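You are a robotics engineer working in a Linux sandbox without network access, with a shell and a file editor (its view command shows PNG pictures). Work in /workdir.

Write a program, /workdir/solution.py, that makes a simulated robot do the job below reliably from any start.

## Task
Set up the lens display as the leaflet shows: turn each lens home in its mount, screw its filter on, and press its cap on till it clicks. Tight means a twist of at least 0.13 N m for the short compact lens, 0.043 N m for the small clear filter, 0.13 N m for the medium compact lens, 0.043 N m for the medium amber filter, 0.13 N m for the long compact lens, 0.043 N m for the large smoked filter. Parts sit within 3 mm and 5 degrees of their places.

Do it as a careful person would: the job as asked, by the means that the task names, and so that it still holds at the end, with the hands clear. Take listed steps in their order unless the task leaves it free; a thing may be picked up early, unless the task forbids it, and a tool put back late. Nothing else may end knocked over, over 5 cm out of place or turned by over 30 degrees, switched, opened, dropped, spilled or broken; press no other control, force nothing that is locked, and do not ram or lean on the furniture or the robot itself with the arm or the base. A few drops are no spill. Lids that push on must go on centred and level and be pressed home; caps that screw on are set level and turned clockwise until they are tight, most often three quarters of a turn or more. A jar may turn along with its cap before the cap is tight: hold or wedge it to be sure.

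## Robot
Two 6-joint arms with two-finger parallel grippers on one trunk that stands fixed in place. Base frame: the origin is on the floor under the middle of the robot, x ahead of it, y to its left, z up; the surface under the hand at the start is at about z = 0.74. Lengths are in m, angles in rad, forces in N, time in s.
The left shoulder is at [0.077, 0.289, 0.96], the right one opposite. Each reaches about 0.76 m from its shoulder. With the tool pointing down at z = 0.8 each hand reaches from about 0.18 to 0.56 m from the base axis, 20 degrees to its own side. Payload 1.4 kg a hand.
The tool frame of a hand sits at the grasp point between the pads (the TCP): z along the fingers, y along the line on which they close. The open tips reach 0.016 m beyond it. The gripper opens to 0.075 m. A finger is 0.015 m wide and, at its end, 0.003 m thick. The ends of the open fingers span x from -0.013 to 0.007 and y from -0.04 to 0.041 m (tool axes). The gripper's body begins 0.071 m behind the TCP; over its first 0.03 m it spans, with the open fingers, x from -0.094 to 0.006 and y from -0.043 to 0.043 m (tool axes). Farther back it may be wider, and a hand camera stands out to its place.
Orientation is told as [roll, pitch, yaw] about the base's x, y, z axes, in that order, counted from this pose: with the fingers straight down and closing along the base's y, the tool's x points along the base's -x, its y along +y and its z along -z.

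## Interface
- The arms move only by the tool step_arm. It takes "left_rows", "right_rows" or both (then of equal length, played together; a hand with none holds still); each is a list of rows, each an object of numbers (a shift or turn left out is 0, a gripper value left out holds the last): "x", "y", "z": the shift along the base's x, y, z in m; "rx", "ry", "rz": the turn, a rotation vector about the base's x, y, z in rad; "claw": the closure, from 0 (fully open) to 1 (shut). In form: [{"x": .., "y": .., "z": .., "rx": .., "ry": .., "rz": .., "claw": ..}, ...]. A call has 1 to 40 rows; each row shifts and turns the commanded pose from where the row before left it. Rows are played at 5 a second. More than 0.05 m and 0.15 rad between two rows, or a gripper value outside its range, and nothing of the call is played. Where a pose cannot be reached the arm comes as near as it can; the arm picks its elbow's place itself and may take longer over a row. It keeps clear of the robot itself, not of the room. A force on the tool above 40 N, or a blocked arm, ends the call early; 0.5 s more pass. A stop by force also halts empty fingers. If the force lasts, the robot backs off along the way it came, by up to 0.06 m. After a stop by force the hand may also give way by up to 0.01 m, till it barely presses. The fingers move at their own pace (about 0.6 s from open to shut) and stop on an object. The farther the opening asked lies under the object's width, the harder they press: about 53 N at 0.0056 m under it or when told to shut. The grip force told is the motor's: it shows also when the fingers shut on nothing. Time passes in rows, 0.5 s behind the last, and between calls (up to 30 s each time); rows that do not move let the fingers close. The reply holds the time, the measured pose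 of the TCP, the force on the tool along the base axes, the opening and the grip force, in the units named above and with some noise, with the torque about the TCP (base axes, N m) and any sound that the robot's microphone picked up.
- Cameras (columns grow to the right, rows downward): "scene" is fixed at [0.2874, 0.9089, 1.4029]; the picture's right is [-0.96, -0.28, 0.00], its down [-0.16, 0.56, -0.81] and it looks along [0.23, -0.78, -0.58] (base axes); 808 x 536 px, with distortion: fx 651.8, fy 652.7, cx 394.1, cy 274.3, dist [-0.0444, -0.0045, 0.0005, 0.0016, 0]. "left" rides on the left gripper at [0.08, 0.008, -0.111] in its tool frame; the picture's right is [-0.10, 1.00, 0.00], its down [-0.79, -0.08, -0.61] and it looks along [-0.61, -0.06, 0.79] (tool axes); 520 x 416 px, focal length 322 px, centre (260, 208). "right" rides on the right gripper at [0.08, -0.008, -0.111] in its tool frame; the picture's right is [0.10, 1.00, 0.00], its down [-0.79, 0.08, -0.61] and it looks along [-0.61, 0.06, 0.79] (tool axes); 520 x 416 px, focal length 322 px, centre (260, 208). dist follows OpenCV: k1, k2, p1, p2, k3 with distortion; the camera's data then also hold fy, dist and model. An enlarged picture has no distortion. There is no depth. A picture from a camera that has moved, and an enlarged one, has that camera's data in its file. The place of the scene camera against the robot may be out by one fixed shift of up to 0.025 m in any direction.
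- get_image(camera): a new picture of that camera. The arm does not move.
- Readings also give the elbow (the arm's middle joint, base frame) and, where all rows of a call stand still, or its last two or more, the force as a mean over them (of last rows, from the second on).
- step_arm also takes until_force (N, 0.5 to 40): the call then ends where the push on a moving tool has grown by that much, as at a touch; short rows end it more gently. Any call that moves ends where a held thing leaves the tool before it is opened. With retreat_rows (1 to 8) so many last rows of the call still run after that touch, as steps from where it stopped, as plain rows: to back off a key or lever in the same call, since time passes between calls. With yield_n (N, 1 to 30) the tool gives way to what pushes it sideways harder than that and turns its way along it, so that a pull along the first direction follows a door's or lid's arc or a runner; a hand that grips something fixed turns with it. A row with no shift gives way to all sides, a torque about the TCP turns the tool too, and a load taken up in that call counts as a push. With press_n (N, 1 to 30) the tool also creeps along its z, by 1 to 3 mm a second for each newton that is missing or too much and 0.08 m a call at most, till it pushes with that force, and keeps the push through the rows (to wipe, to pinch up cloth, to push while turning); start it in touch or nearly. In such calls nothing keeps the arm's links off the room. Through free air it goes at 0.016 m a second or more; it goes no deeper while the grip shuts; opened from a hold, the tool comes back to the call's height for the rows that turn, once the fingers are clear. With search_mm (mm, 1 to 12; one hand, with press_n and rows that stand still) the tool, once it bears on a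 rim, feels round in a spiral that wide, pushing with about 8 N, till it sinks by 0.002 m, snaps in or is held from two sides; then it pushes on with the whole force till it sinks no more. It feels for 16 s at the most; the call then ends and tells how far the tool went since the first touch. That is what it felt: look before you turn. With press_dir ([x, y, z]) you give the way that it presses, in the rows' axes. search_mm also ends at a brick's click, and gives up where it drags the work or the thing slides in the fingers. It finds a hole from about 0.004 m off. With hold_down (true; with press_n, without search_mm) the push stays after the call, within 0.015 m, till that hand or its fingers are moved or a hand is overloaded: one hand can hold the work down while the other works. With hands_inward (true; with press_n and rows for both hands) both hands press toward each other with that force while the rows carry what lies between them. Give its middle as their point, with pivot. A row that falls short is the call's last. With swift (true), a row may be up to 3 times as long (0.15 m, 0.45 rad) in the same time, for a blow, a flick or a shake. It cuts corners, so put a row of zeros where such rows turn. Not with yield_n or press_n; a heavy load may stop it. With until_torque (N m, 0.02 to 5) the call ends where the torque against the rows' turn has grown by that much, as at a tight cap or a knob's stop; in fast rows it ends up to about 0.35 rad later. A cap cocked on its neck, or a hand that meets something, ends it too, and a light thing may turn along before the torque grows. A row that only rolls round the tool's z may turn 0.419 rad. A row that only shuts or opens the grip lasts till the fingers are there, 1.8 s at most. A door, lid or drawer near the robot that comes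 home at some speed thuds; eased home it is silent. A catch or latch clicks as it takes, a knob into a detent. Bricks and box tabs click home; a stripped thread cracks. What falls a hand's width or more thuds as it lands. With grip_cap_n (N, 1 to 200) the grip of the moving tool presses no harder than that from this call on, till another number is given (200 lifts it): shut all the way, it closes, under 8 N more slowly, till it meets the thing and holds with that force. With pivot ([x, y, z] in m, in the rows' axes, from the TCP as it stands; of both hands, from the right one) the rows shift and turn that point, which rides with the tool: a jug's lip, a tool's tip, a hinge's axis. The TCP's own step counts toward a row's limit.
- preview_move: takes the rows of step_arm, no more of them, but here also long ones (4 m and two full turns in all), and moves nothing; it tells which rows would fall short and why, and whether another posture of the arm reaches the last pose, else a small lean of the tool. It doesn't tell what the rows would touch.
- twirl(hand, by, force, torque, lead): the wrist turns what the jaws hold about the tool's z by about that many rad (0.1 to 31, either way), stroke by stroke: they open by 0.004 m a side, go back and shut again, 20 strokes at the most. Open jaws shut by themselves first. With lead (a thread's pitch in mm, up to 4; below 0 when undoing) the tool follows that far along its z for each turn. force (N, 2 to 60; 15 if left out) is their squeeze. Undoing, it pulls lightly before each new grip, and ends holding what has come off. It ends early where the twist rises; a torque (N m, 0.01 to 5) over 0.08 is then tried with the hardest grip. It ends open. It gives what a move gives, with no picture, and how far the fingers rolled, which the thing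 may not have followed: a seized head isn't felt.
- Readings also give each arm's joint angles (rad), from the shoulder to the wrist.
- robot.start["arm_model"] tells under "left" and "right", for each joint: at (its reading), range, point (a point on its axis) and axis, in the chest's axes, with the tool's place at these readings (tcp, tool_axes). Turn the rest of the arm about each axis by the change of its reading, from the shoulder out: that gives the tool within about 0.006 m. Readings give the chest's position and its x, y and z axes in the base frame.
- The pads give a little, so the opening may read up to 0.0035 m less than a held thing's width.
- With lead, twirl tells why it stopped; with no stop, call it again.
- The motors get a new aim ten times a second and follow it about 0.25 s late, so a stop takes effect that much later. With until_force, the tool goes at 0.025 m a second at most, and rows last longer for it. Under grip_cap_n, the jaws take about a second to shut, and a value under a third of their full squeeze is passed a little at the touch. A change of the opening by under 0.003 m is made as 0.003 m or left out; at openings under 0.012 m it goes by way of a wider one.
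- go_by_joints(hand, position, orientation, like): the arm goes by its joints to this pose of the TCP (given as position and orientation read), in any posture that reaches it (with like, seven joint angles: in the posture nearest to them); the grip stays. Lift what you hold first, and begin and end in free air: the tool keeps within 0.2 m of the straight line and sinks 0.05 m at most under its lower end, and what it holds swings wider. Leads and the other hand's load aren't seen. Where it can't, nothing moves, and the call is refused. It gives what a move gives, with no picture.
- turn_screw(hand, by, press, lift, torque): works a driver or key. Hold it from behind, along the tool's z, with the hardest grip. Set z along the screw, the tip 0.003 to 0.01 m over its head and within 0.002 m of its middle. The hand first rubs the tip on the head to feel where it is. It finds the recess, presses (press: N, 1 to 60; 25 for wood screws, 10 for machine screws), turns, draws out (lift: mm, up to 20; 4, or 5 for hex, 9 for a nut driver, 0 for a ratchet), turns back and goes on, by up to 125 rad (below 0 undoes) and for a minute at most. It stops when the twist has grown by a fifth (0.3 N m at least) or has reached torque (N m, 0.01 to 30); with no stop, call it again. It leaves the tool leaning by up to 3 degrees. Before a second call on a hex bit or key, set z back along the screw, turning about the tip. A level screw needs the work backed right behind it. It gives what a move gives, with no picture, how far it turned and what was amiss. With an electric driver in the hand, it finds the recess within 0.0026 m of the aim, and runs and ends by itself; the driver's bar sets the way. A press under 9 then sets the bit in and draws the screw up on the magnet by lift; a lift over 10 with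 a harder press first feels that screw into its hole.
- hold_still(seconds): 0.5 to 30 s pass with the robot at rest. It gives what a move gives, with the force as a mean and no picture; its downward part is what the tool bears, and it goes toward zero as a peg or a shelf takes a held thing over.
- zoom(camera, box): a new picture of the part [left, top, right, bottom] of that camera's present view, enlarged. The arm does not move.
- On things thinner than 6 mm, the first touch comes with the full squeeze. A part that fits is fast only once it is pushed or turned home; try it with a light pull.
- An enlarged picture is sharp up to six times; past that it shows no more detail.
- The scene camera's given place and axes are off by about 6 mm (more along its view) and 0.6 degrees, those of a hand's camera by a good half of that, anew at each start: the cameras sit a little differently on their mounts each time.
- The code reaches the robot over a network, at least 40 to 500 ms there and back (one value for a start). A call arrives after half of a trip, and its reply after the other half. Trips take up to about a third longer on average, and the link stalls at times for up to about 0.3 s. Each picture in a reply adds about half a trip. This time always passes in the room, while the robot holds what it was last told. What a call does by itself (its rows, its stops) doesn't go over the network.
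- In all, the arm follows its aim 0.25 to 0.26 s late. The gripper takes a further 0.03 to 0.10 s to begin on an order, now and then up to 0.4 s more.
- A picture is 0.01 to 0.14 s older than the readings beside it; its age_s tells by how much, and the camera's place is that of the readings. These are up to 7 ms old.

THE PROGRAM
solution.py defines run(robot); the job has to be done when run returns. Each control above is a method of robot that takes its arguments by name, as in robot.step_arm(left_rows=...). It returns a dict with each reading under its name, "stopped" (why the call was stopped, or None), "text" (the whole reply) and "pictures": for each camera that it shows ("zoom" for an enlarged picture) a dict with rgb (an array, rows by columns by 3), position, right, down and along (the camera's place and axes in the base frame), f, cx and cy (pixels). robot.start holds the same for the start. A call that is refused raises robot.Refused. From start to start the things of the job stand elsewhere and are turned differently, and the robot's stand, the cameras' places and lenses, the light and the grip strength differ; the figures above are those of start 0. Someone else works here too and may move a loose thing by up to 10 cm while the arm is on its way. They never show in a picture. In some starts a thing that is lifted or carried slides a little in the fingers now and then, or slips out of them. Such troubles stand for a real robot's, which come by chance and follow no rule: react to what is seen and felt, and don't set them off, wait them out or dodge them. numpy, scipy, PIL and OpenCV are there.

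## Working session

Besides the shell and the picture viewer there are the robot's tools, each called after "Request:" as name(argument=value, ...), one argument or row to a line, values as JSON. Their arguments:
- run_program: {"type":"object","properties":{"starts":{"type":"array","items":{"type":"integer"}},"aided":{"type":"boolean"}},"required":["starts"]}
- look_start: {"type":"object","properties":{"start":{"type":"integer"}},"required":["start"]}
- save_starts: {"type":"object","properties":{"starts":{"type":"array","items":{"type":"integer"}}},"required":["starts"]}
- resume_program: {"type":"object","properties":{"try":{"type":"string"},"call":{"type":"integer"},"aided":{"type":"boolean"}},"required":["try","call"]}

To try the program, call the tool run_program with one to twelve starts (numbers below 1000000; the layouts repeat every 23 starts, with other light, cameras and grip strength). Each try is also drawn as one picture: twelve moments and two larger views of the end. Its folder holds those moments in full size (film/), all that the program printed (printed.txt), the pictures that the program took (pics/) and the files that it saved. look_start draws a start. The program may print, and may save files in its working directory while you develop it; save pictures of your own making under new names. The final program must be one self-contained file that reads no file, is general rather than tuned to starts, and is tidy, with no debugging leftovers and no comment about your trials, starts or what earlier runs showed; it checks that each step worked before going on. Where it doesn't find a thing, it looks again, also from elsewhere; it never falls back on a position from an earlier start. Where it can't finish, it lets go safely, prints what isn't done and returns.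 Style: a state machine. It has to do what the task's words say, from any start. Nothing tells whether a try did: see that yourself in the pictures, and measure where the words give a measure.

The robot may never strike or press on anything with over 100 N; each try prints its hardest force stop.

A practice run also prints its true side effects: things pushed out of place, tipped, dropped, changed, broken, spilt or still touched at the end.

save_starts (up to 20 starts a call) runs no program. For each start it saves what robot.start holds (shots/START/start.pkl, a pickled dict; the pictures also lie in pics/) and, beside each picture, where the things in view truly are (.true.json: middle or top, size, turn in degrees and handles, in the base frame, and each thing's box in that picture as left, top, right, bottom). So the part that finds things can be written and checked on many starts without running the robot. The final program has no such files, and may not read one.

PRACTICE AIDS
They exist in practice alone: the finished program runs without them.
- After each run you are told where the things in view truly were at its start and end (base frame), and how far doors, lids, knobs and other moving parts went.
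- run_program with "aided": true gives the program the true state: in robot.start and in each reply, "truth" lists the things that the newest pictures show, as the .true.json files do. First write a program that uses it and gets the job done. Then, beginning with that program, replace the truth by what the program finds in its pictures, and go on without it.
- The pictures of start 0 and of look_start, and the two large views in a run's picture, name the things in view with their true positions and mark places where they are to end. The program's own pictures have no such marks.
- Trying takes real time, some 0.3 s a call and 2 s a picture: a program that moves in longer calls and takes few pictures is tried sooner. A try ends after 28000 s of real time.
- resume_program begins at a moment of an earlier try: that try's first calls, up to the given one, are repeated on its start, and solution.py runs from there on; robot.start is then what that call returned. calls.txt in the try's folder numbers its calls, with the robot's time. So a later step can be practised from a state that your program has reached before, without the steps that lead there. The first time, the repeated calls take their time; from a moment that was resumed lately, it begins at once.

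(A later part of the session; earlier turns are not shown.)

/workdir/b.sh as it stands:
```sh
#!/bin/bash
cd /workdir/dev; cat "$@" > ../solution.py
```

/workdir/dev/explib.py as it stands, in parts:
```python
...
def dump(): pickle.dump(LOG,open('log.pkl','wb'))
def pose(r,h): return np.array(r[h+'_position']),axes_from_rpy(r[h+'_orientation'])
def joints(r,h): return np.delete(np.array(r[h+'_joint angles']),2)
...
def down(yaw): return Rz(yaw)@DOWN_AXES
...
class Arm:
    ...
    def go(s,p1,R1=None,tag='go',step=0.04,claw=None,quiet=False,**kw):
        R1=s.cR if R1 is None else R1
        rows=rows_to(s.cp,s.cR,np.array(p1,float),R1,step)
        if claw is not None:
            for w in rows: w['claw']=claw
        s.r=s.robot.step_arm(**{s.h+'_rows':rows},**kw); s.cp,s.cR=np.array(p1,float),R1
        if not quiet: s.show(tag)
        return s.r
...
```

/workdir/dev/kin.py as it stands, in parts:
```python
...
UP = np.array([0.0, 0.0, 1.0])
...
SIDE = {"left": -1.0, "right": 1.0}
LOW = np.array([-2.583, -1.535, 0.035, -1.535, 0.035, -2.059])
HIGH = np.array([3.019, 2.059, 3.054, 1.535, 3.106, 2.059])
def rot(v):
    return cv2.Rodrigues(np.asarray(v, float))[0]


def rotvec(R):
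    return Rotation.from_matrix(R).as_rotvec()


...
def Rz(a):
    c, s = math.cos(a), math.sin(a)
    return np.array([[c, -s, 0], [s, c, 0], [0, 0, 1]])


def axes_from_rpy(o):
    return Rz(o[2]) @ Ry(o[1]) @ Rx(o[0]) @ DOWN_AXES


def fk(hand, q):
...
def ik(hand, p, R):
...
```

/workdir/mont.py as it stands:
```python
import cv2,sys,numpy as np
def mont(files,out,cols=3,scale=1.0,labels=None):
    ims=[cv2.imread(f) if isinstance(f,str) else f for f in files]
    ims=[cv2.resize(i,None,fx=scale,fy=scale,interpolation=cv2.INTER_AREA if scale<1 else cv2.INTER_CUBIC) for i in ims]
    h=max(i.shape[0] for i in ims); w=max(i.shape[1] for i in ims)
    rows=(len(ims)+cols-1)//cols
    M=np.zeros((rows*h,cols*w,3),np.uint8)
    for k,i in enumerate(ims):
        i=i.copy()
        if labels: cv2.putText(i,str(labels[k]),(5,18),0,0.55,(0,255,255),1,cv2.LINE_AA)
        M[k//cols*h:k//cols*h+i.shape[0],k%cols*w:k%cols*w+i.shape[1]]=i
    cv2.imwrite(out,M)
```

Request:
run_program(
  starts=[0],
  aided=true,
)

```text
start 0: the program ran to its end; ended at 190 s after 140 calls; force stops 0; side effects: none; picture: runs/005_start0/film.png
truly, at the start (base frame, m): lens display rail middle [0.382, 0.076, 0.752], turned 2.0 degrees; short compact lens middle [0.513, 0.229, 0.76], turned 151.0 degrees; small clear filter middle [0.485, -0.248, 0.759], turned -85.0 degrees; small pinch cap middle [0.503, -0.138, 0.759], turned -80.0 degrees; medium compact lens middle [0.601, 0.127, 0.767], turned -83.0 degrees; medium amber filter middle [0.393, -0.117, 0.759], turned -65.0 degrees; medium pinch cap middle [0.549, -0.203, 0.759], turned -66.0 degrees; long compact lens middle [0.75, 0.514, 0.769], turned -56.0 degrees; large smoked filter middle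 [0.439, -0.182, 0.759], turned -45.0 degrees; large pinch cap middle [0.457, -0.072, 0.759], turned -52.0 degrees; filter board middle [0.471, -0.16, 0.747], turned -55.0 degrees; lens holder middle [0.535, 0.42, 0.747], turned -122.0 degrees
truly, at the end (base frame, m): lens display rail middle [0.382, 0.076, 0.752], turned 2.0 degrees; short compact lens middle [0.513, 0.229, 0.76], turned 151.0 degrees; small clear filter middle [0.485, -0.248, 0.759], turned -85.0 degrees; small pinch cap middle [0.503, -0.138, 0.759], turned -80.0 degrees; medium compact lens middle [0.601, 0.127, 0.767], turned -83.0 degrees; medium amber filter middle [0.393, -0.117, 0.759], turned -65.0 degrees; medium pinch cap middle [0.549, -0.203, 0.759], turned -66.0 degrees; long compact lens middle [0.75, 0.514, 0.769], turned -56.0 degrees; large smoked filter middle [0.439, -0.182, 0.759], turned -45.0 degrees; large pinch cap middle [0.457, -0.072, 0.759], turned -52.0 degrees; filter board middle [0.471, -0.16, 0.747], turned -55.0 degrees; lens holder middle [0.535, 0.42, 0.747], turned -122.0 degrees
0.02] gap 0.075 0.0 None []
cal t 152.1 p [0.3391 0.0682 0.9056] err [0.5 1.6 2.1] [ 0.2  0.3 -0.4] F [1.2, 0.1, 0.7] T [-0.03, 0.06, 0.01] gap 0.075 0.0 None []
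cal t 156.4 p [0.3064 0.0632 0.9065] err [0.3 2.7 4.2] [ 1.1 -0.2 -0.4] F [-0.4, -1.8, -0.1] T [0.04, 0.01, -0.01] gap 0.075 0.2 None []
cal t 159.4 p [0.288  0.0315 0.8782] err [-2.5  2.2 -5.6] [-0.6  1.   0.9] F [0.8, 1.6, 0.2] T [-0.02, 0.05, -0.01] gap 0.075 0.1 None []
cal t 163.5 p [0.3719 0.0043 0.9072] err [-1.9  1.3  0.5] [ 0.7 -0.3 -0.1] F [-1.4, -1.6, -0.6] T [0.0, 0.02, 0.0] gap 0.075 0.0 None []
cal t 167.5 p [0.3231 0.0484 0.8806] err [-0.5 -0.4 -7.5] [-1.1  0.2  0.6] F [1.1, 1.1, 0.1] T [-0.02, 0.01, 0.03] gap 0.075 0.0 None []
cal t 171.2 p [0.3276 0.0177 0.8864] err [-0.3  0.1 -7.5] [-0.4  0.7 -0.4] F [0.9, 0.6, 0.5] T [-0.06, 0.05, -0.05] gap 0.075 0.1 None []
go t 175.2 p [ 0.3039 -0.1974  0.9557] err [ 3.9  2.6 -4.3] [-0.5 -0.4  0.7] F [0.4, -0.4, 0.5] T [-0.03, -0.04, 0.01] gap 0.075 0.1 None []
go t 176.9 p [0.2984 0.3006 0.9039] err [-1.6  0.6  3.9] [-0.1 -0.6 -0.1] F [-1.0, 0.4, 0.1] T [0.0, 0.03, -0.04] gap 0.075 0.2 None []
go t 177.8 p [0.2983 0.3005 0.9038] err [-1.7  0.5  3.8] [-0.1 -0.5 -0.1] F [-0.1, -0.9, -0.1] T [0.0, 0.0, 0.0] gap 0.075 0.0 None []
claw t 179.1 p [0.2982 0.3005 0.9038] err [-1.8  0.5  3.8] [-0.1 -0.5 -0.1] F [-0.8, -0.2, 1.3] T [-0.01, 0.0, 0.02] gap 0.075 0.0 None []
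go t 180.6 p [0.2982 0.3008 0.9038] err [-1.8  0.8  3.8] [-0.2 -0.5 -0.1] F [0.2, -0.5, 0.3] T [0.01, 0.01, -0.03] gap 0.0561 0.2 None []
claw t 181.8 p [0.2981 0.3008 0.9037] err [-1.9  0.8  3.7] [-0.2 -0.5 -0.1] F [-0.3, 0.1, 0.1] T [-0.02, 0.03, 0.01] gap 0.0561 0.1 None []
go t 183.1 p [0.2981 0.3009 0.9037] err [-1.9  0.9  3.7] [-0.2 -0.5 -0.1] F [-0.9, 0.5, -0.1] T [0.0, -0.01, -0.01] gap 0.0489 0.0 None []
claw t 184.3 p [0.2981 0.3009 0.9036] err [-1.9  0.9  3.6] [-0.2 -0.5 -0.1] F [-0.5, 0.0, 1.0] T [-0.03, 0.0, 0.0] gap 0.0489 0.0 None []
go t 185.8 p [0.298  0.3008 0.9034] err [-2.   0.8  3.4] [-0.2 -0.4 -0.1] F [0.2, -1.3, 0.6] T [0.05, 0.0, 0.0] gap 0.038 0.0 None []
claw t 187.1 p [0.2979 0.3008 0.9034] err [-2.1  0.8  3.4] [-0.2 -0.4 -0.1] F [-0.6, -0.1, 0.4] T [0.0, 0.03, 0.03] gap 0.038 0.1 None []
go t 188.6 p [0.2981 0.301  0.9033] err [-1.9  1.   3.3] [-0.2 -0.4 -0.1] F [-0.4, -0.1, 0.5] T [-0.02, 0.03, 0.02] gap 0.0 40.8 None []
claw t 189.8 p [0.298  0.301  0.9033] err [-2.   1.   3.3] [-0.2 -0.4 -0.1] F [0.0, 0.0, 1.3] T [-0.01, 0.0, 0.02] gap 0.0 41.5 None []
```

```bash
cd /workdir; ls runs/005_start0 ; python3 -c "
from mont import *
import pickle
L=pickle.load(open('runs/005_start0/log.pkl','rb'))
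ims=[l['pictures'][l['hand']]['rgb'][...,::-1] for l in L]
mont([ims[i] for i in (0,3,7,33,37,40,60,62,64)],'v/a.png',3)
"
```

```text
calls.txt
film
film.png
log.pkl
pics
printed.txt
solution.py
```

View /workdir/v/a.png

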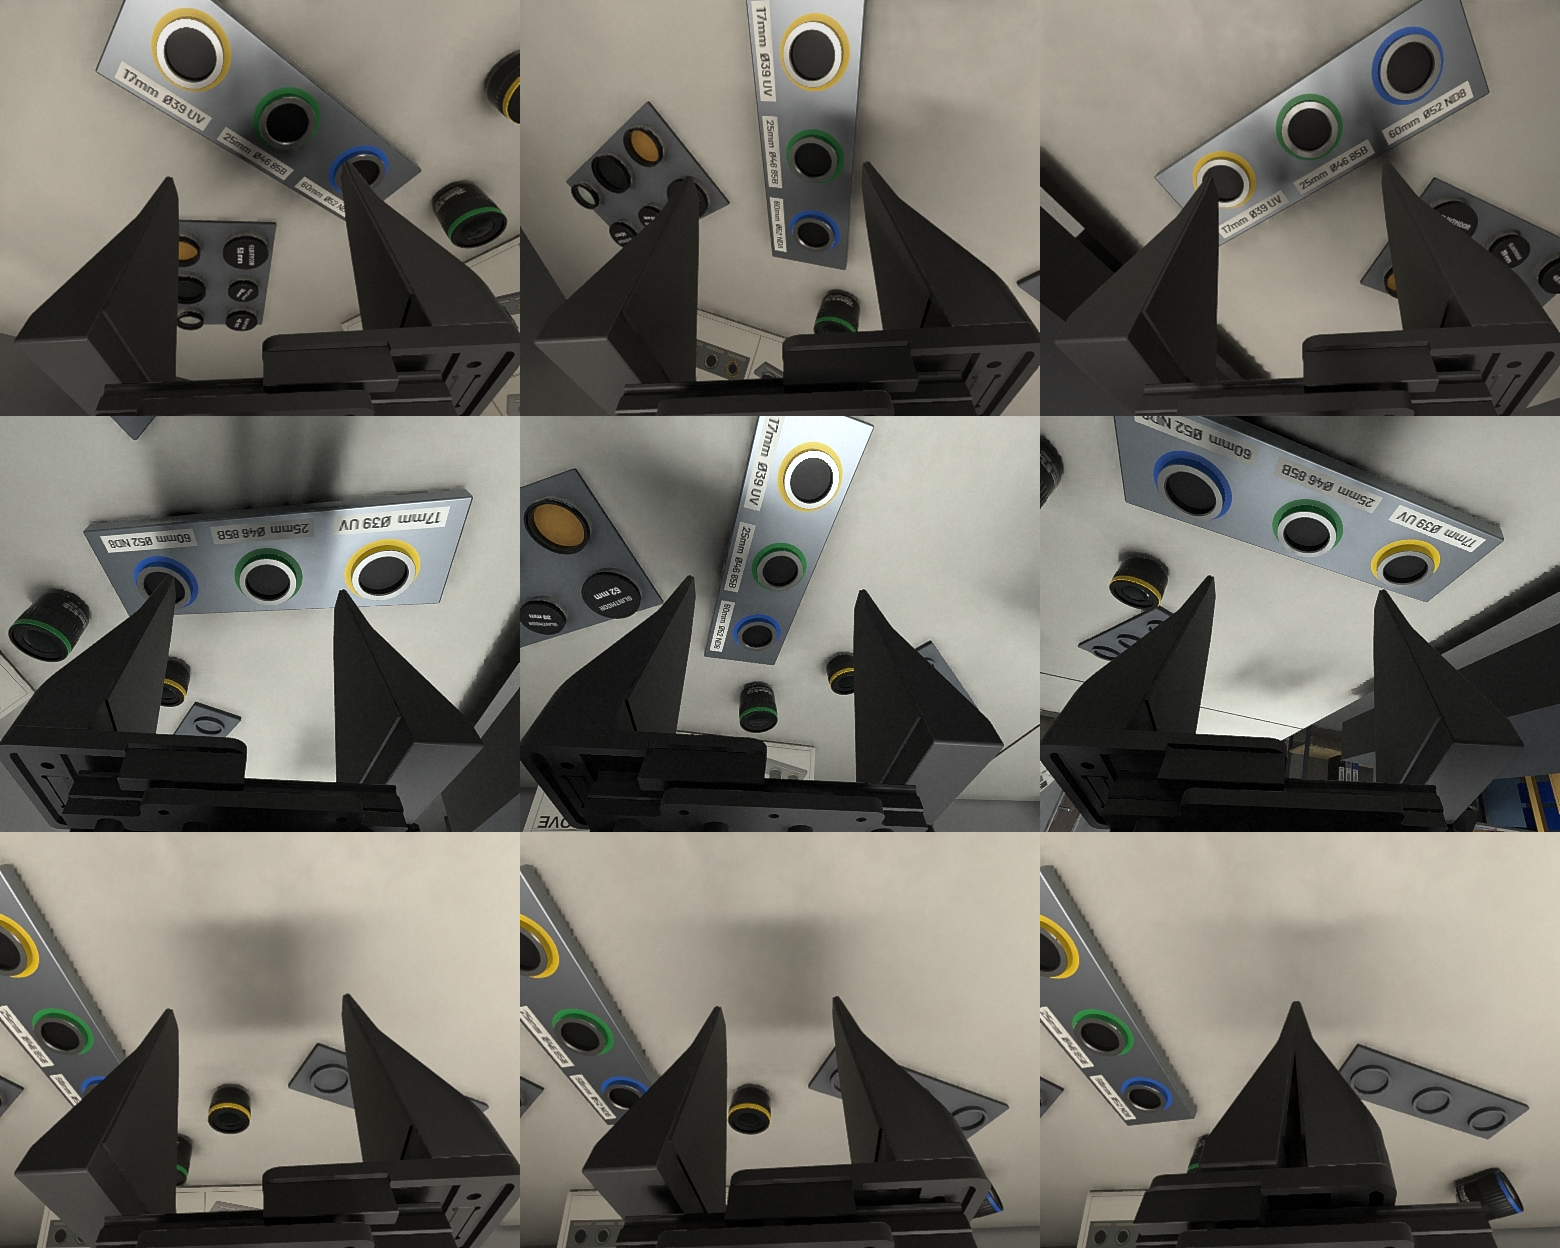

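```bash
cd /workdir/dev; cat > cal1.py <<'E'
from kin import *
import pickle,sys
from scipy.optimize import least_squares
from scipy.ndimage import map_coordinates
np.set_printoptions(precision=4,suppress=True,linewidth=200)
def cam(p): return p['position'],np.stack([p['right'],p['down'],p['along']],1)
def ortho(R):
    u,_,v=np.linalg.svd(R); return u@v
def pr(p,c,R,P):
    d=(P-c)@R
    return np.stack([p['cx']+p['f']*d[...,0]/d[...,2],p['cy']+p['f']*d[...,1]/d[...,2]],-1)
def feats(rgb):
    im=cv2.GaussianBlur(rgb.astype(np.float32),(0,0),0.6)
    s=im.sum(2); m=s>np.percentile(s,50); w=np.median(im[m]/s[m,None],0)*3
    im=im/w; r,g,b=im[...,0],im[...,1],im[...,2]; s=im.mean(2)+10
    return dict(y=(np.minimum(r,g)-b-np.abs(r-g)*0.5)/s,g=(g-np.maximum(r,b))/s*1.5,b=(b-np.maximum(r,g))/s,L=np.sqrt(im.mean(2))/8)
def search(F,uv,n,rng,sign):
    t=np.arange(-rng,rng+0.01,0.5)
    X=uv[:,None,:]+t[None,:,None]*n[:,None,:]-0.5
    v=map_coordinates(F,[X[...,1],X[...,0]],order=1,mode='nearest')
    g=v[:,2:]-v[:,:-2]; g=g*sign if sign else np.abs(g)
    k=np.clip(g.argmax(1),1,g.shape[1]-2); i=np.arange(len(k))
    a,b,c=g[i,k-1],g[i,k],g[i,k+1]
    off=t[k+1]+0.5*np.clip(0.5*(a-c)/np.minimum(a-2*b+c,-1e-6),-1,1)
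    ok=(uv[:,0]>3)&(uv[:,1]>3)&(uv[:,0]<F.shape[1]-3)&(uv[:,1]<F.shape[0]-3)&(b>0.04)
    return off,ok
TH=np.linspace(0,2*np.pi,48,endpoint=False); CI=np.stack([np.cos(TH),np.sin(TH),0*TH],1); CT=np.stack([-np.sin(TH),np.cos(TH),0*TH],1)
def model(g):
    sp,oy,rr,ro,ri,zr,zt=g; out=[]
    for k,c in enumerate('ygb'):
        m=np.array([(k-1)*sp,oy,0])
        out.append((m+rr*CI+[0,0,zr],CT,c,-1)); out.append((m+ro*CI+[0,0,zt],CT,c,1)); out.append((m+ri*CI+[0,0,zt],CT,'L',1))
    u=np.linspace(-0.95,0.95,40)[:,None]
    for a,t in (([0,0.047,0],[-0.145,0,0]),([0,-0.047,0],[0.145,0,0]),([0.145,0,0],[0,0.047,0]),([-0.145,0,0],[0,-0.047,0])):
        out.append((np.array(a)+u*t+[0,0,zr],np.tile(np.array(t)/np.linalg.norm(t),(40,1)),'L',0))
    return out
def fit_all(L,C0,yaw,g0,free):
    W=Rz(yaw); views=[]
    for l in L:
        p=l['pictures'][l['hand']]; c,R=cam(p); R=ortho(R); F=feats(p['rgb'])
        M=model(g0); best=None
        pts=[pr(p,c,R,(M[3*k][0]*0.5+M[3*k+1][0]*0.5)@W.T+C0) for k in range(3)]
        sc=np.zeros((81,81))
        d=np.arange(-40,41)
        for k,cn in enumerate('ygb'):
            X=pts[k][:,None,None,:]+np.stack(np.meshgrid(d,d),-1)[None]
            sc+=map_coordinates(np.clip(F[cn],0,0.5),[X[...,1],X[...,0]],order=0).sum(0)
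        j,i=np.unravel_index(sc.argmax(),sc.shape)
        R=R@rot([d[j]/p['f'],-d[i]/p['f'],0])
        views.append(dict(p=p,c=c.copy(),R=R,F=F,l=l))
    g=np.array(g0)
    for it,rng in enumerate((7,5,3,2,2,2)):
        obs=[]
        for v in views:
            for rep in range(2):
                o=[]
                for mi,(P,T,fn,sg) in enumerate(model(g)):
                    P=P@W.T+C0; uv=pr(v['p'],v['c'],v['R'],P); t=pr(v['p'],v['c'],v['R'],P+1e-4*T@W.T)-uv
                    t/=np.linalg.norm(t,axis=1)[:,None]; n=np.stack([-t[:,1],t[:,0]],1)
                    off,ok=search(v['F'][fn],uv,n,rng,sg)
                    if mi>=9: ok&=False
                    o.append((uv+off[:,None]*n,n,ok))
                U=np.concatenate([a[0] for a in o]); N=np.concatenate([a[1] for a in o]); OK=np.concatenate([a[2] for a in o])
                P=np.concatenate([a[0] for a in model(g)])@W.T+C0
                f=lambda x:((pr(v['p'],v['c']+x[:3]*1e-3,rot(x[3:]*0.01)@v['R'],P[OK])-U[OK])*N[OK]).sum(1)
                r=least_squares(f,np.zeros(6),loss='cauchy',f_scale=rng*0.12,diff_step=None)
                v['c']=v['c']+r.x[:3]*1e-3; v['R']=rot(r.x[3:]*0.01)@v['R']; v['res']=r.fun
            v['obs']=(U,N,OK)
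        if it>=1 and free:
            A=[];b=[]
            for v in views:
                U,N,OK=v['obs']
                def f(x):
                    gg=g.copy(); gg[free]+=x[6:]*1e-3
                    P=np.concatenate([a[0] for a in model(gg)])@W.T+C0
                    return ((pr(v['p'],v['c']+x[:3]*1e-3,rot(x[3:6]*0.01)@v['R'],P[OK])-U[OK])*N[OK]).sum(1)
                n=6+len(free); r0=f(np.zeros(n)); J=np.stack([(f(np.eye(n)[i]*1e-3)-r0)/1e-3 for i in range(n)],1)
                w=1/np.sqrt(1+(r0/0.4)**2); J*=w[:,None]; r0=r0*w
                Q,_=np.linalg.qr(J[:,:6]); A.append(J[:,6:]-Q@(Q.T@J[:,6:])); b.append(r0-Q@(Q.T@r0))
            g[free]-=np.linalg.lstsq(np.concatenate(A),np.concatenate(b),rcond=None)[0]*1e-3
        print(it,g,np.median([np.median(np.abs(v['res'])) for v in views]))
    return views,g
if __name__=='__main__':
    L=[l for l in pickle.load(open('../runs/005_start0/log.pkl','rb')) if l['tag']=='cal']
    views,g=fit_all(L,np.array([0.382,0.076,0.74]),np.radians(2),[0.09,0.011,0.027,0.021,0.016,0.016,0.024],[2,3,4,5])
    ims=[]
    for v in views:
        c,R=cam(v['p']); 
        print(v['l']['hand'],((v['c']-c)*1000).round(1),np.degrees(rotvec(v['R']@ortho(R).T)).round(1),np.median(np.abs(v['res'])).round(2),len(v['res']))
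    for v in views[0:60:15]:
        im=cv2.resize(v['p']['rgb'][...,::-1],None,fx=2,fy=2,interpolation=cv2.INTER_CUBIC)
        for P in model(g):
            for u in pr(v['p'],v['c'],v['R'],P[0]@Rz(np.radians(2)).T+[0.382,0.076,0.74]): cv2.circle(im,tuple(((u*2-0.5)*16).astype(int)),12,(0,0,255),-1,cv2.LINE_AA,4)
        ims.append(im[:560])
    sys.path.append('..'); from mont import mont
    mont(ims,'../v/a.png',2,0.8)
    pickle.dump([dict(c=v['c'],R=v['R'],l=v['l'],res=np.median(np.abs(v['res']))) for v in views],open('cal_views.pkl','wb'))
E
time python3 cal1.py
```

```text
0 [0.09  0.011 0.027 0.021 0.016 0.016 0.024] 1.0042973753871651
1 [0.09   0.011  0.0274 0.0219 0.0166 0.017  0.024 ] 0.8957712676902461
2 [0.09   0.011  0.0278 0.0227 0.0172 0.0175 0.024 ] 0.5733964223818189
3 [0.09   0.011  0.028  0.023  0.0174 0.0178 0.024 ] 0.3805430512748449
4 [0.09   0.011  0.0281 0.0232 0.0175 0.0179 0.024 ] 0.3002065443224794
5 [0.09   0.011  0.0282 0.0233 0.0176 0.018  0.024 ] 0.2814416799704441
left [ 7.4 -4.3 -7.3] [ 1.9  0.1 -3.1] 0.31 383
left [ 6.9 -5.  -7.8] [ 0.1  0.1 -3.5] 0.27 383
left [ 4.3 -7.2 -8.6] [-0.4 -0.7 -3.4] 0.28 355
left [  0.5   0.2 -11.9] [ 0.6 -1.4 -3.3] 0.31 394
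left [ 6.1 -3.7 -8.2] [ 0.4 -0.7 -3.1] 0.29 373
left [  3.9  -9.3 -10.2] [-1.3 -0.7 -3.4] 0.25 366
left [  3.1 -17.2  -9.6] [ 2.5  0.7 -3.3] 0.27 415
left [  5.5 -15.4  -8.6] [ 2.4  1.1 -3.3] 0.31 409
left [  6.5 -11.8  -8.8] [ 2.1  0.5 -3.5] 0.41 426
left [ 8.4 -3.3 -7.5] [ 0.7  0.4 -3.6] 0.33 376
left [  7.6 -10.3  -7.3] [ 1.4  0.5 -3.2] 0.26 401
left [ 9.1 -8.7 -6.8] [ 2.2  0.8 -3. ] 0.27 410
left [ 4.6  5.2 -7.8] [ 1.1 -0.5 -3.7] 0.35 320
left [-10.1  16.6  -8. ] [-1.4 -0.9 -3.5] 0.24 400
left [ 7.4  5.  -6.7] [ 1.  -0.  -3.2] 0.28 244
left [10.7  9.1 -6.5] [ 0.2  1.4 -2.8] 0.27 321
left [-5.2 12.7 -9. ] [-0.6 -0.3 -3.6] 0.29 359
left [ 6.5 10.9 -8.7] [ 1.1  0.4 -3.3] 0.31 357
left [ 3.8  4.1 -8.4] [-0.1  0.5 -3. ] 0.34 407
left [ 0.1 13.5 -9.1] [-0.6  0.1 -3.3] 0.36 371
left [ -2.7  11.1 -12.4] [-1.2 -1.1 -3.4] 0.29 367
left [ -6.2  10.7 -13.9] [-0.5 -1.4 -3.6] 0.26 410
left [ 8.3 -8.5 -8.2] [ 1.9  0.8 -3. ] 0.26 414
left [ -5.9   4.2 -10.2] [-0.5 -1.9 -3.2] 0.33 362
left [ -4.5  11.9 -10.7] [ 0.  -0.8 -3.5] 0.36 375
left [ 4.4  4.8 -9. ] [-0.  -0.2 -3. ] 0.34 355
left [ 6.4 -8.2 -8.6] [-0.3 -0.1 -3.7] 0.3 359
left [10.9  0.2 -7.9] [-0.1 -0.3 -4. ] 0.31 316
left [  4.7  -5.8 -10.7] [-1.4 -0.6 -3. ] 0.26 366
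left [  4.7 -10.9  -7.2] [ 1.1 -0.2 -3.2] 0.26 376
right [-4.1  8.9 -5.1] [-1.2 -0.8 -1.2] 0.29 335
right [-6.1  7.7 -5.2] [-0.3 -0.3 -0.8] 0.29 282
right [-5.   4.5 -6.9] [-0.5 -0.3 -1. ] 0.3 355
right [-5.4  9.2 -4.5] [-1.2 -0.4 -0.6] 0.31 341
right [ 2.5  3.1 -7. ] [ 0.1 -0.4 -0.7] 0.26 267
right [-3.9  8.2 -4.7] [-0.9 -0.7 -1.2] 0.26 313
right [-1.3  6.1 -6.2] [-0.5 -0.5 -0.6] 0.26 317
right [-1.8 11.  -8.7] [-1.1 -1.  -0.9] 0.24 389
right [-6.8  9.5 -5.2] [-0.4 -0.8 -1.1] 0.26 340
right [-1.3  4.2 -4.8] [ 0.2 -0.4 -0.7] 0.21 235
right [-3.   1.1 -6.2] [ 0.2  0.2 -0.7] 0.25 340
right [-7.2 10.6 -3.9] [-0.8 -0.6 -1.2] 0.22 345
right [-3.4  5.1 -6.7] [-0.3 -0.4 -0.9] 0.24 355
right [-1.3  1.1 -9.8] [-0.2 -0.8 -0.5] 0.24 395
right [-4.4  7.6 -5.3] [-0.9 -0.5 -1.1] 0.28 342
right [  1.3   4.7 -10. ] [-0.2 -0.5 -1. ] 0.32 380
right [  1.9   3.9 -11.7] [-0.6 -0.5 -0.6] 0.27 388
right [ 1.6  4.4 -6.5] [-0.8 -0.2 -0.7] 0.28 298
right [ 5.1  2.  -8.6] [-0.3 -0.3 -0.8] 0.32 328
right [ 3.4 -0.9 -8.3] [-0.3 -0.2 -0.5] 0.3 335
right [ 2.7 -2.4 -7.1] [ 0.3 -0.2 -0.8] 0.29 340
right [-3.4 10.6 -9.7] [-1.1 -0.9 -1.2] 0.27 364
right [ 4.8 -0.4 -9.3] [-0.3 -0.4 -0.7] 0.36 338
right [ -5.2  -0.1 -11.7] [-0.2 -1.1 -0.4] 0.24 428
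right [ 3.7  3.6 -6.7] [-0.7 -0.1 -1. ] 0.28 320
right [ -2.    5.9 -10.1] [-0.5 -0.6 -1. ] 0.31 386
right [ 1.2  3.4 -8.6] [ 0.3 -0.4 -0.5] 0.3 346
right [-6.9  9.8 -4.6] [-1.1 -0.5 -0.9] 0.29 369
right [-0.7  7.  -7.3] [-0.9 -0.6 -0.7] 0.27 381
right [-2.8  3.6 -7.7] [-0.3 -0.1 -0.8] 0.26 317
real	0m12.519s
user	0m11.737s
sys	0m0.553s
```

View /workdir/v/a.png

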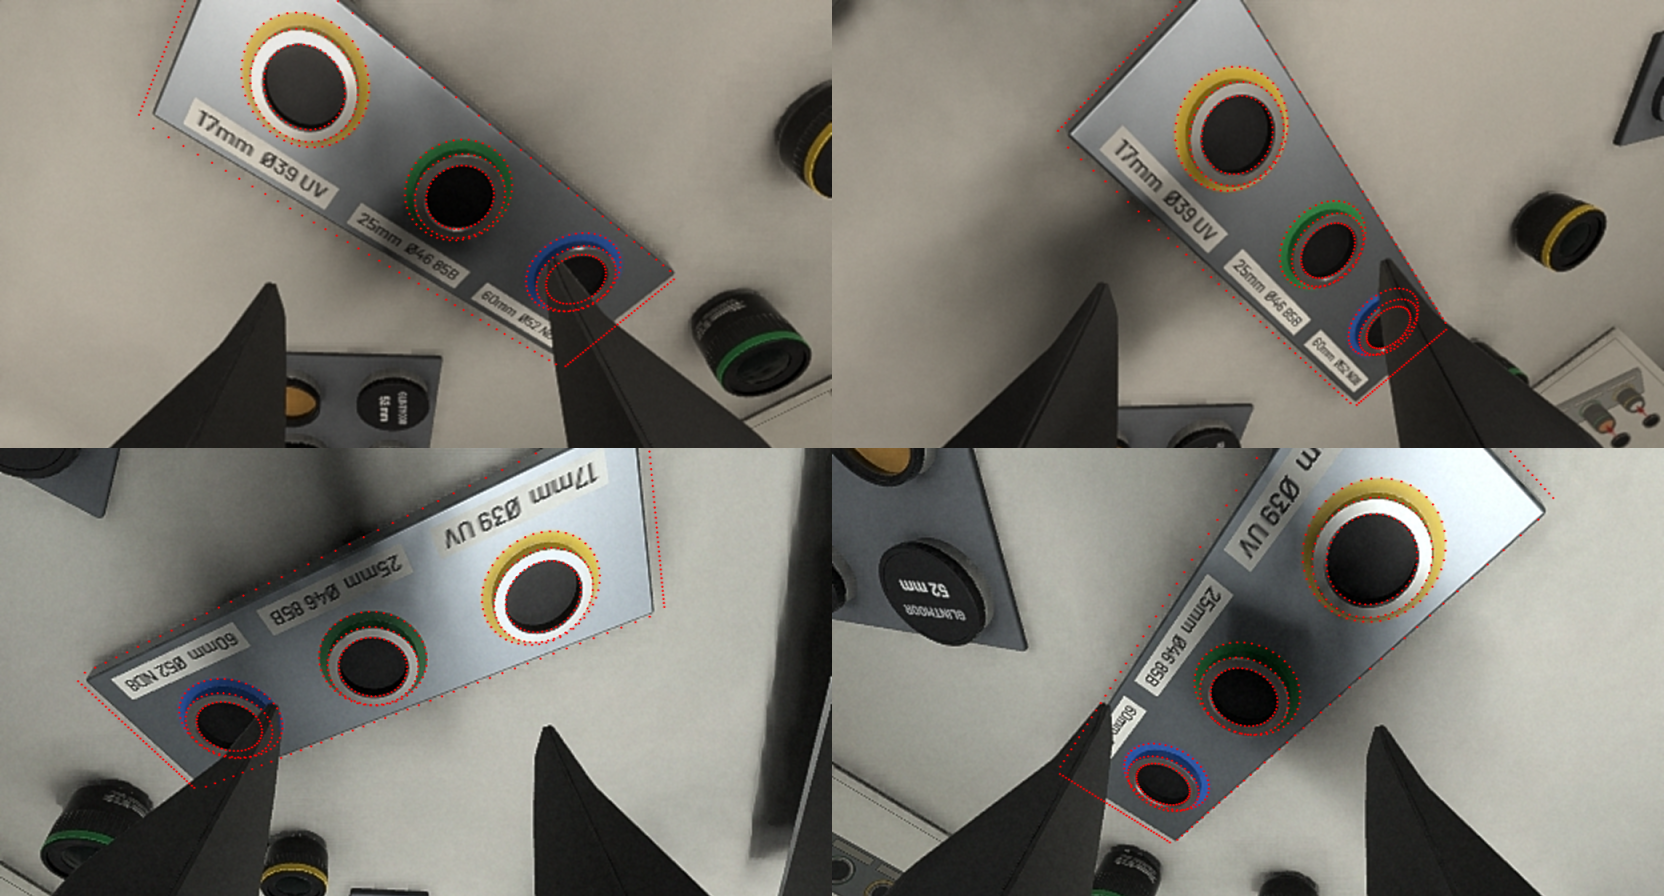

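```bash
cd /workdir/dev; python3 - <<'E'
import re
s=open('cal1.py').read()
s=s.replace("if mi>=9: ok&=False","if mi>=9: ok&=((v['c']-P)@(np.cross(T,UP)@W.T)[0]*-1<-0.01)&(it>=0)")
s=s.replace("[0.09,0.011,0.027,0.021,0.016,0.016,0.024],[2,3,4,5]","[0.0925,0.009,0.029,0.024,0.018,0.018,0.024],[0,1,2,3,4,5]").replace("(7,5,3,2,2,2)","(7,5,3,3,2,2,2,2)")
s=s.replace("        print(v['l']['hand']","        if 0: print(v['l']['hand']")
open('cal1.py','w').write(s)
E
python3 cal1.py
cat > cal2.py <<'E'
from kin import *
import pickle
from scipy.optimize import least_squares
np.set_printoptions(precision=2,suppress=True,linewidth=200)
V=pickle.load(open('cal_views.pkl','rb'))
def ortho(R):
    u,_,v=np.linalg.svd(R); return u@v
for h in ('left','right'):
    D=[]
    for v in V:
        l=v['l']
        if l['hand']!=h: continue
        r=l['read']; p=l['pictures'][h]; tp=np.array(r[h+'_position']); tR=axes_from_rpy(r[h+'_orientation'])
        D.append((ik(h,tp,tR),tR.T@(p['position']-tp),tR.T@np.stack([p['right'],p['down'],p['along']],1),v['c'],v['R']))
    cp=np.mean([d[1] for d in D],0); cR=ortho(np.mean([d[2] for d in D],0)); print(h,cp*1000,cR.T.round(4).tolist())
    def lever(q):
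        p,R=fk(h,q); com=p+R@[-0.044,0,-0.1]; s=SIDE[h]; e=np.array([math.cos(s*q[0]),math.sin(s*q[0]),0]); rr=(com-[0.06,-0.3*s,0])@e
        r2=0.02; r3=r2+0.264*math.sin(q[1]); r4=r3+0.252*math.sin(q[1]+q[2]-0.24)
        return np.array([0,rr-r2,rr-r3,rr-r4,(fk(h,q+np.eye(6)[4]*1e-3)[0][2]-p[2])/-1e-3,0])
    def f(x,mode):
        out=[]
        for q,_,_,c,R in D:
            qq=q+np.radians(x[:6])
            if mode>=1: qq=qq+np.radians(x[15:21])*lever(q)/0.3
            p,T=fk(h,qq); cc=p+T@(cp+x[6:9]*1e-3); RR=T@rot(np.radians(x[9:12]))@cR
            W=Rz(np.radians(x[14])); C=np.array([0.382,0.076,0]); c2=W@(c-C)+C+[x[12]*1e-3,x[13]*1e-3,0]
            tgt=np.array([0.382,0.085,0.76]); tl=R.T@(tgt-c); 
            out+=list(((cc+RR@tl)-(c2+W@R@tl))*1000)+list(np.degrees(rotvec(RR@(W@R).T))*3)
        return np.r_[out,x[:6]*0.1,x[6:9]*0.2,x[9:12]*1.5,x[12:15]*2,x[15:]*0.1]
    for mode in (0,1):
        r=least_squares(f,np.zeros(21),args=(mode,),loss='soft_l1')
        e=r.fun[:6*len(D)].reshape(-1,6)/[1,1,1,3,3,3]
        print(' dq',r.x[:6],'cam',r.x[6:12],'rail',r.x[12:15],'flex',r.x[15:],'rms',e.std(0))
E
python3 cal2.py
```

```text
0 [0.0925 0.009  0.029  0.024  0.018  0.018  0.024 ] 0.3299119556696231
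1 [0.0927 0.0089 0.0291 0.0241 0.0181 0.018  0.024 ] 0.3163133888091327
2 [0.0928 0.0089 0.0291 0.0241 0.0182 0.0179 0.024 ] 0.29719044706055026
3 [0.0928 0.0088 0.0291 0.0241 0.0182 0.0179 0.024 ] 0.2980746216564311
4 [0.0929 0.0088 0.0291 0.0241 0.0182 0.0179 0.024 ] 0.29032682352523265
5 [0.0929 0.0088 0.0291 0.0241 0.0182 0.0179 0.024 ] 0.29071987159941837
6 [0.0929 0.0088 0.0291 0.0241 0.0182 0.0179 0.024 ] 0.2924107359683318
7 [0.0929 0.0088 0.0291 0.0241 0.0182 0.0179 0.024 ] 0.29239185421594516
left [  80.06    8.47 -110.48] [[-0.0966, 0.9953, 0.0005], [-0.7867, -0.0761, -0.6127], [-0.6098, -0.0596, 0.7903]]
 dq [-0.19 -0.48  0.75 -0.51 -0.68 -3.92] cam [-0.69 -0.16  0.7   0.04  0.02  0.02] rail [-0.41  0.33 -0.4 ] flex [0. 0. 0. 0. 0. 0.] rms [1.22 1.18 0.76 0.73 0.29 0.18]
 dq [-0.2  -1.24  0.63  0.14 -0.66 -3.87] cam [-0.55 -0.08  4.47  0.05  0.06  0.02] rail [-0.26  0.22 -0.33] flex [ 0.    0.47 -0.58  4.35  0.37  0.  ] rms [0.92 0.93 0.74 0.75 0.23 0.18]
right [  79.82   -7.7  -111.15] [[0.0986, 0.9951, 0.0004], [-0.7874, 0.0782, -0.6115], [-0.6085, 0.06, 0.7912]]
 dq [-0.08 -0.    0.57 -0.36  0.23  0.23] cam [ 2.29  1.74 -2.49  0.23 -0.34 -0.07] rail [0.33 0.3  0.51] flex [0. 0. 0. 0. 0. 0.] rms [0.84 0.88 1.31 0.48 0.25 0.25]
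 dq [-0.05 -1.33  3.34 -0.61  0.27  0.29] cam [ 2.16  1.67 -2.3   0.21 -0.33 -0.06] rail [ 0.05 -0.    0.47] flex [ 0.    0.78 -2.79  2.41 -0.06  0.  ] rms [0.91 0.85 1.01 0.47 0.25 0.25]
```

```bash
cd /workdir/dev; cat > e3.py <<'E'
def run(robot):
    rng=np.random.default_rng(1)
    L=Arm(robot,'left'); Rr=Arm(robot,'right'); out=[]
    for A,B,park in ((L,Rr,[0.25,-0.45,0.96]),(Rr,L,[0.25,0.45,0.96])):
        B.go(park,down(0),quiet=True); n=0; h=A.h; s=SIDE[h]
        while n<10:
            a=s*rng.uniform(-0.2,0.9); d=rng.uniform(0.25,0.58)
            p=np.array([0.06+d*math.cos(a),-0.3*s+d*math.sin(a),rng.uniform(0.88,0.93)])
            R=Rz(a)@rot([rng.normal()*0.2,-abs(rng.normal()*0.4),0])@down(rng.uniform(-1.6,1.6))
            q=ik(h,p,R)
            if q is None or (q<LOW+0.15).any() or (q>HIGH-0.15).any() or q[2]<0.5 or p[0]<0.26 or abs(q[5]-joints(A.r,h)[5])>2.0: continue
            A.go(p,R,quiet=True); n+=1
            sg=rng.choice([-1,1],6); rec=[]
            for k in (-1,1,1.1,1.2,-1,-1.1,-1.2):
                qc=q+sg*k*np.radians([1,2,2.5,2,1,1.5])
                A.go(*fk(h,qc),quiet=True,step=0.02)
                qm=ik(h,*pose(A.r,h)); rec.append(np.degrees(joints(A.r,h)-qc))
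            rec=np.array(rec); out.append((h,q,sg,rec))
            up=rec[1:4]; dn=rec[4:]
            print(h,np.degrees(q).round(0),'b',((up.mean(0)+dn.mean(0))/2).round(2),'d',((dn.mean(0)-up.mean(0))/2*sg).round(2),'sd',((up.std(0)+dn.std(0))/2).round(2))
        A.go([0.3,0.2 if A.h=='left' else -0.2,0.96],down(0),quiet=True)
    pickle.dump(out,open('log.pkl','wb'))
E
/workdir/b.sh kin.py explib.py e3.py
```

```text
(no output)
```

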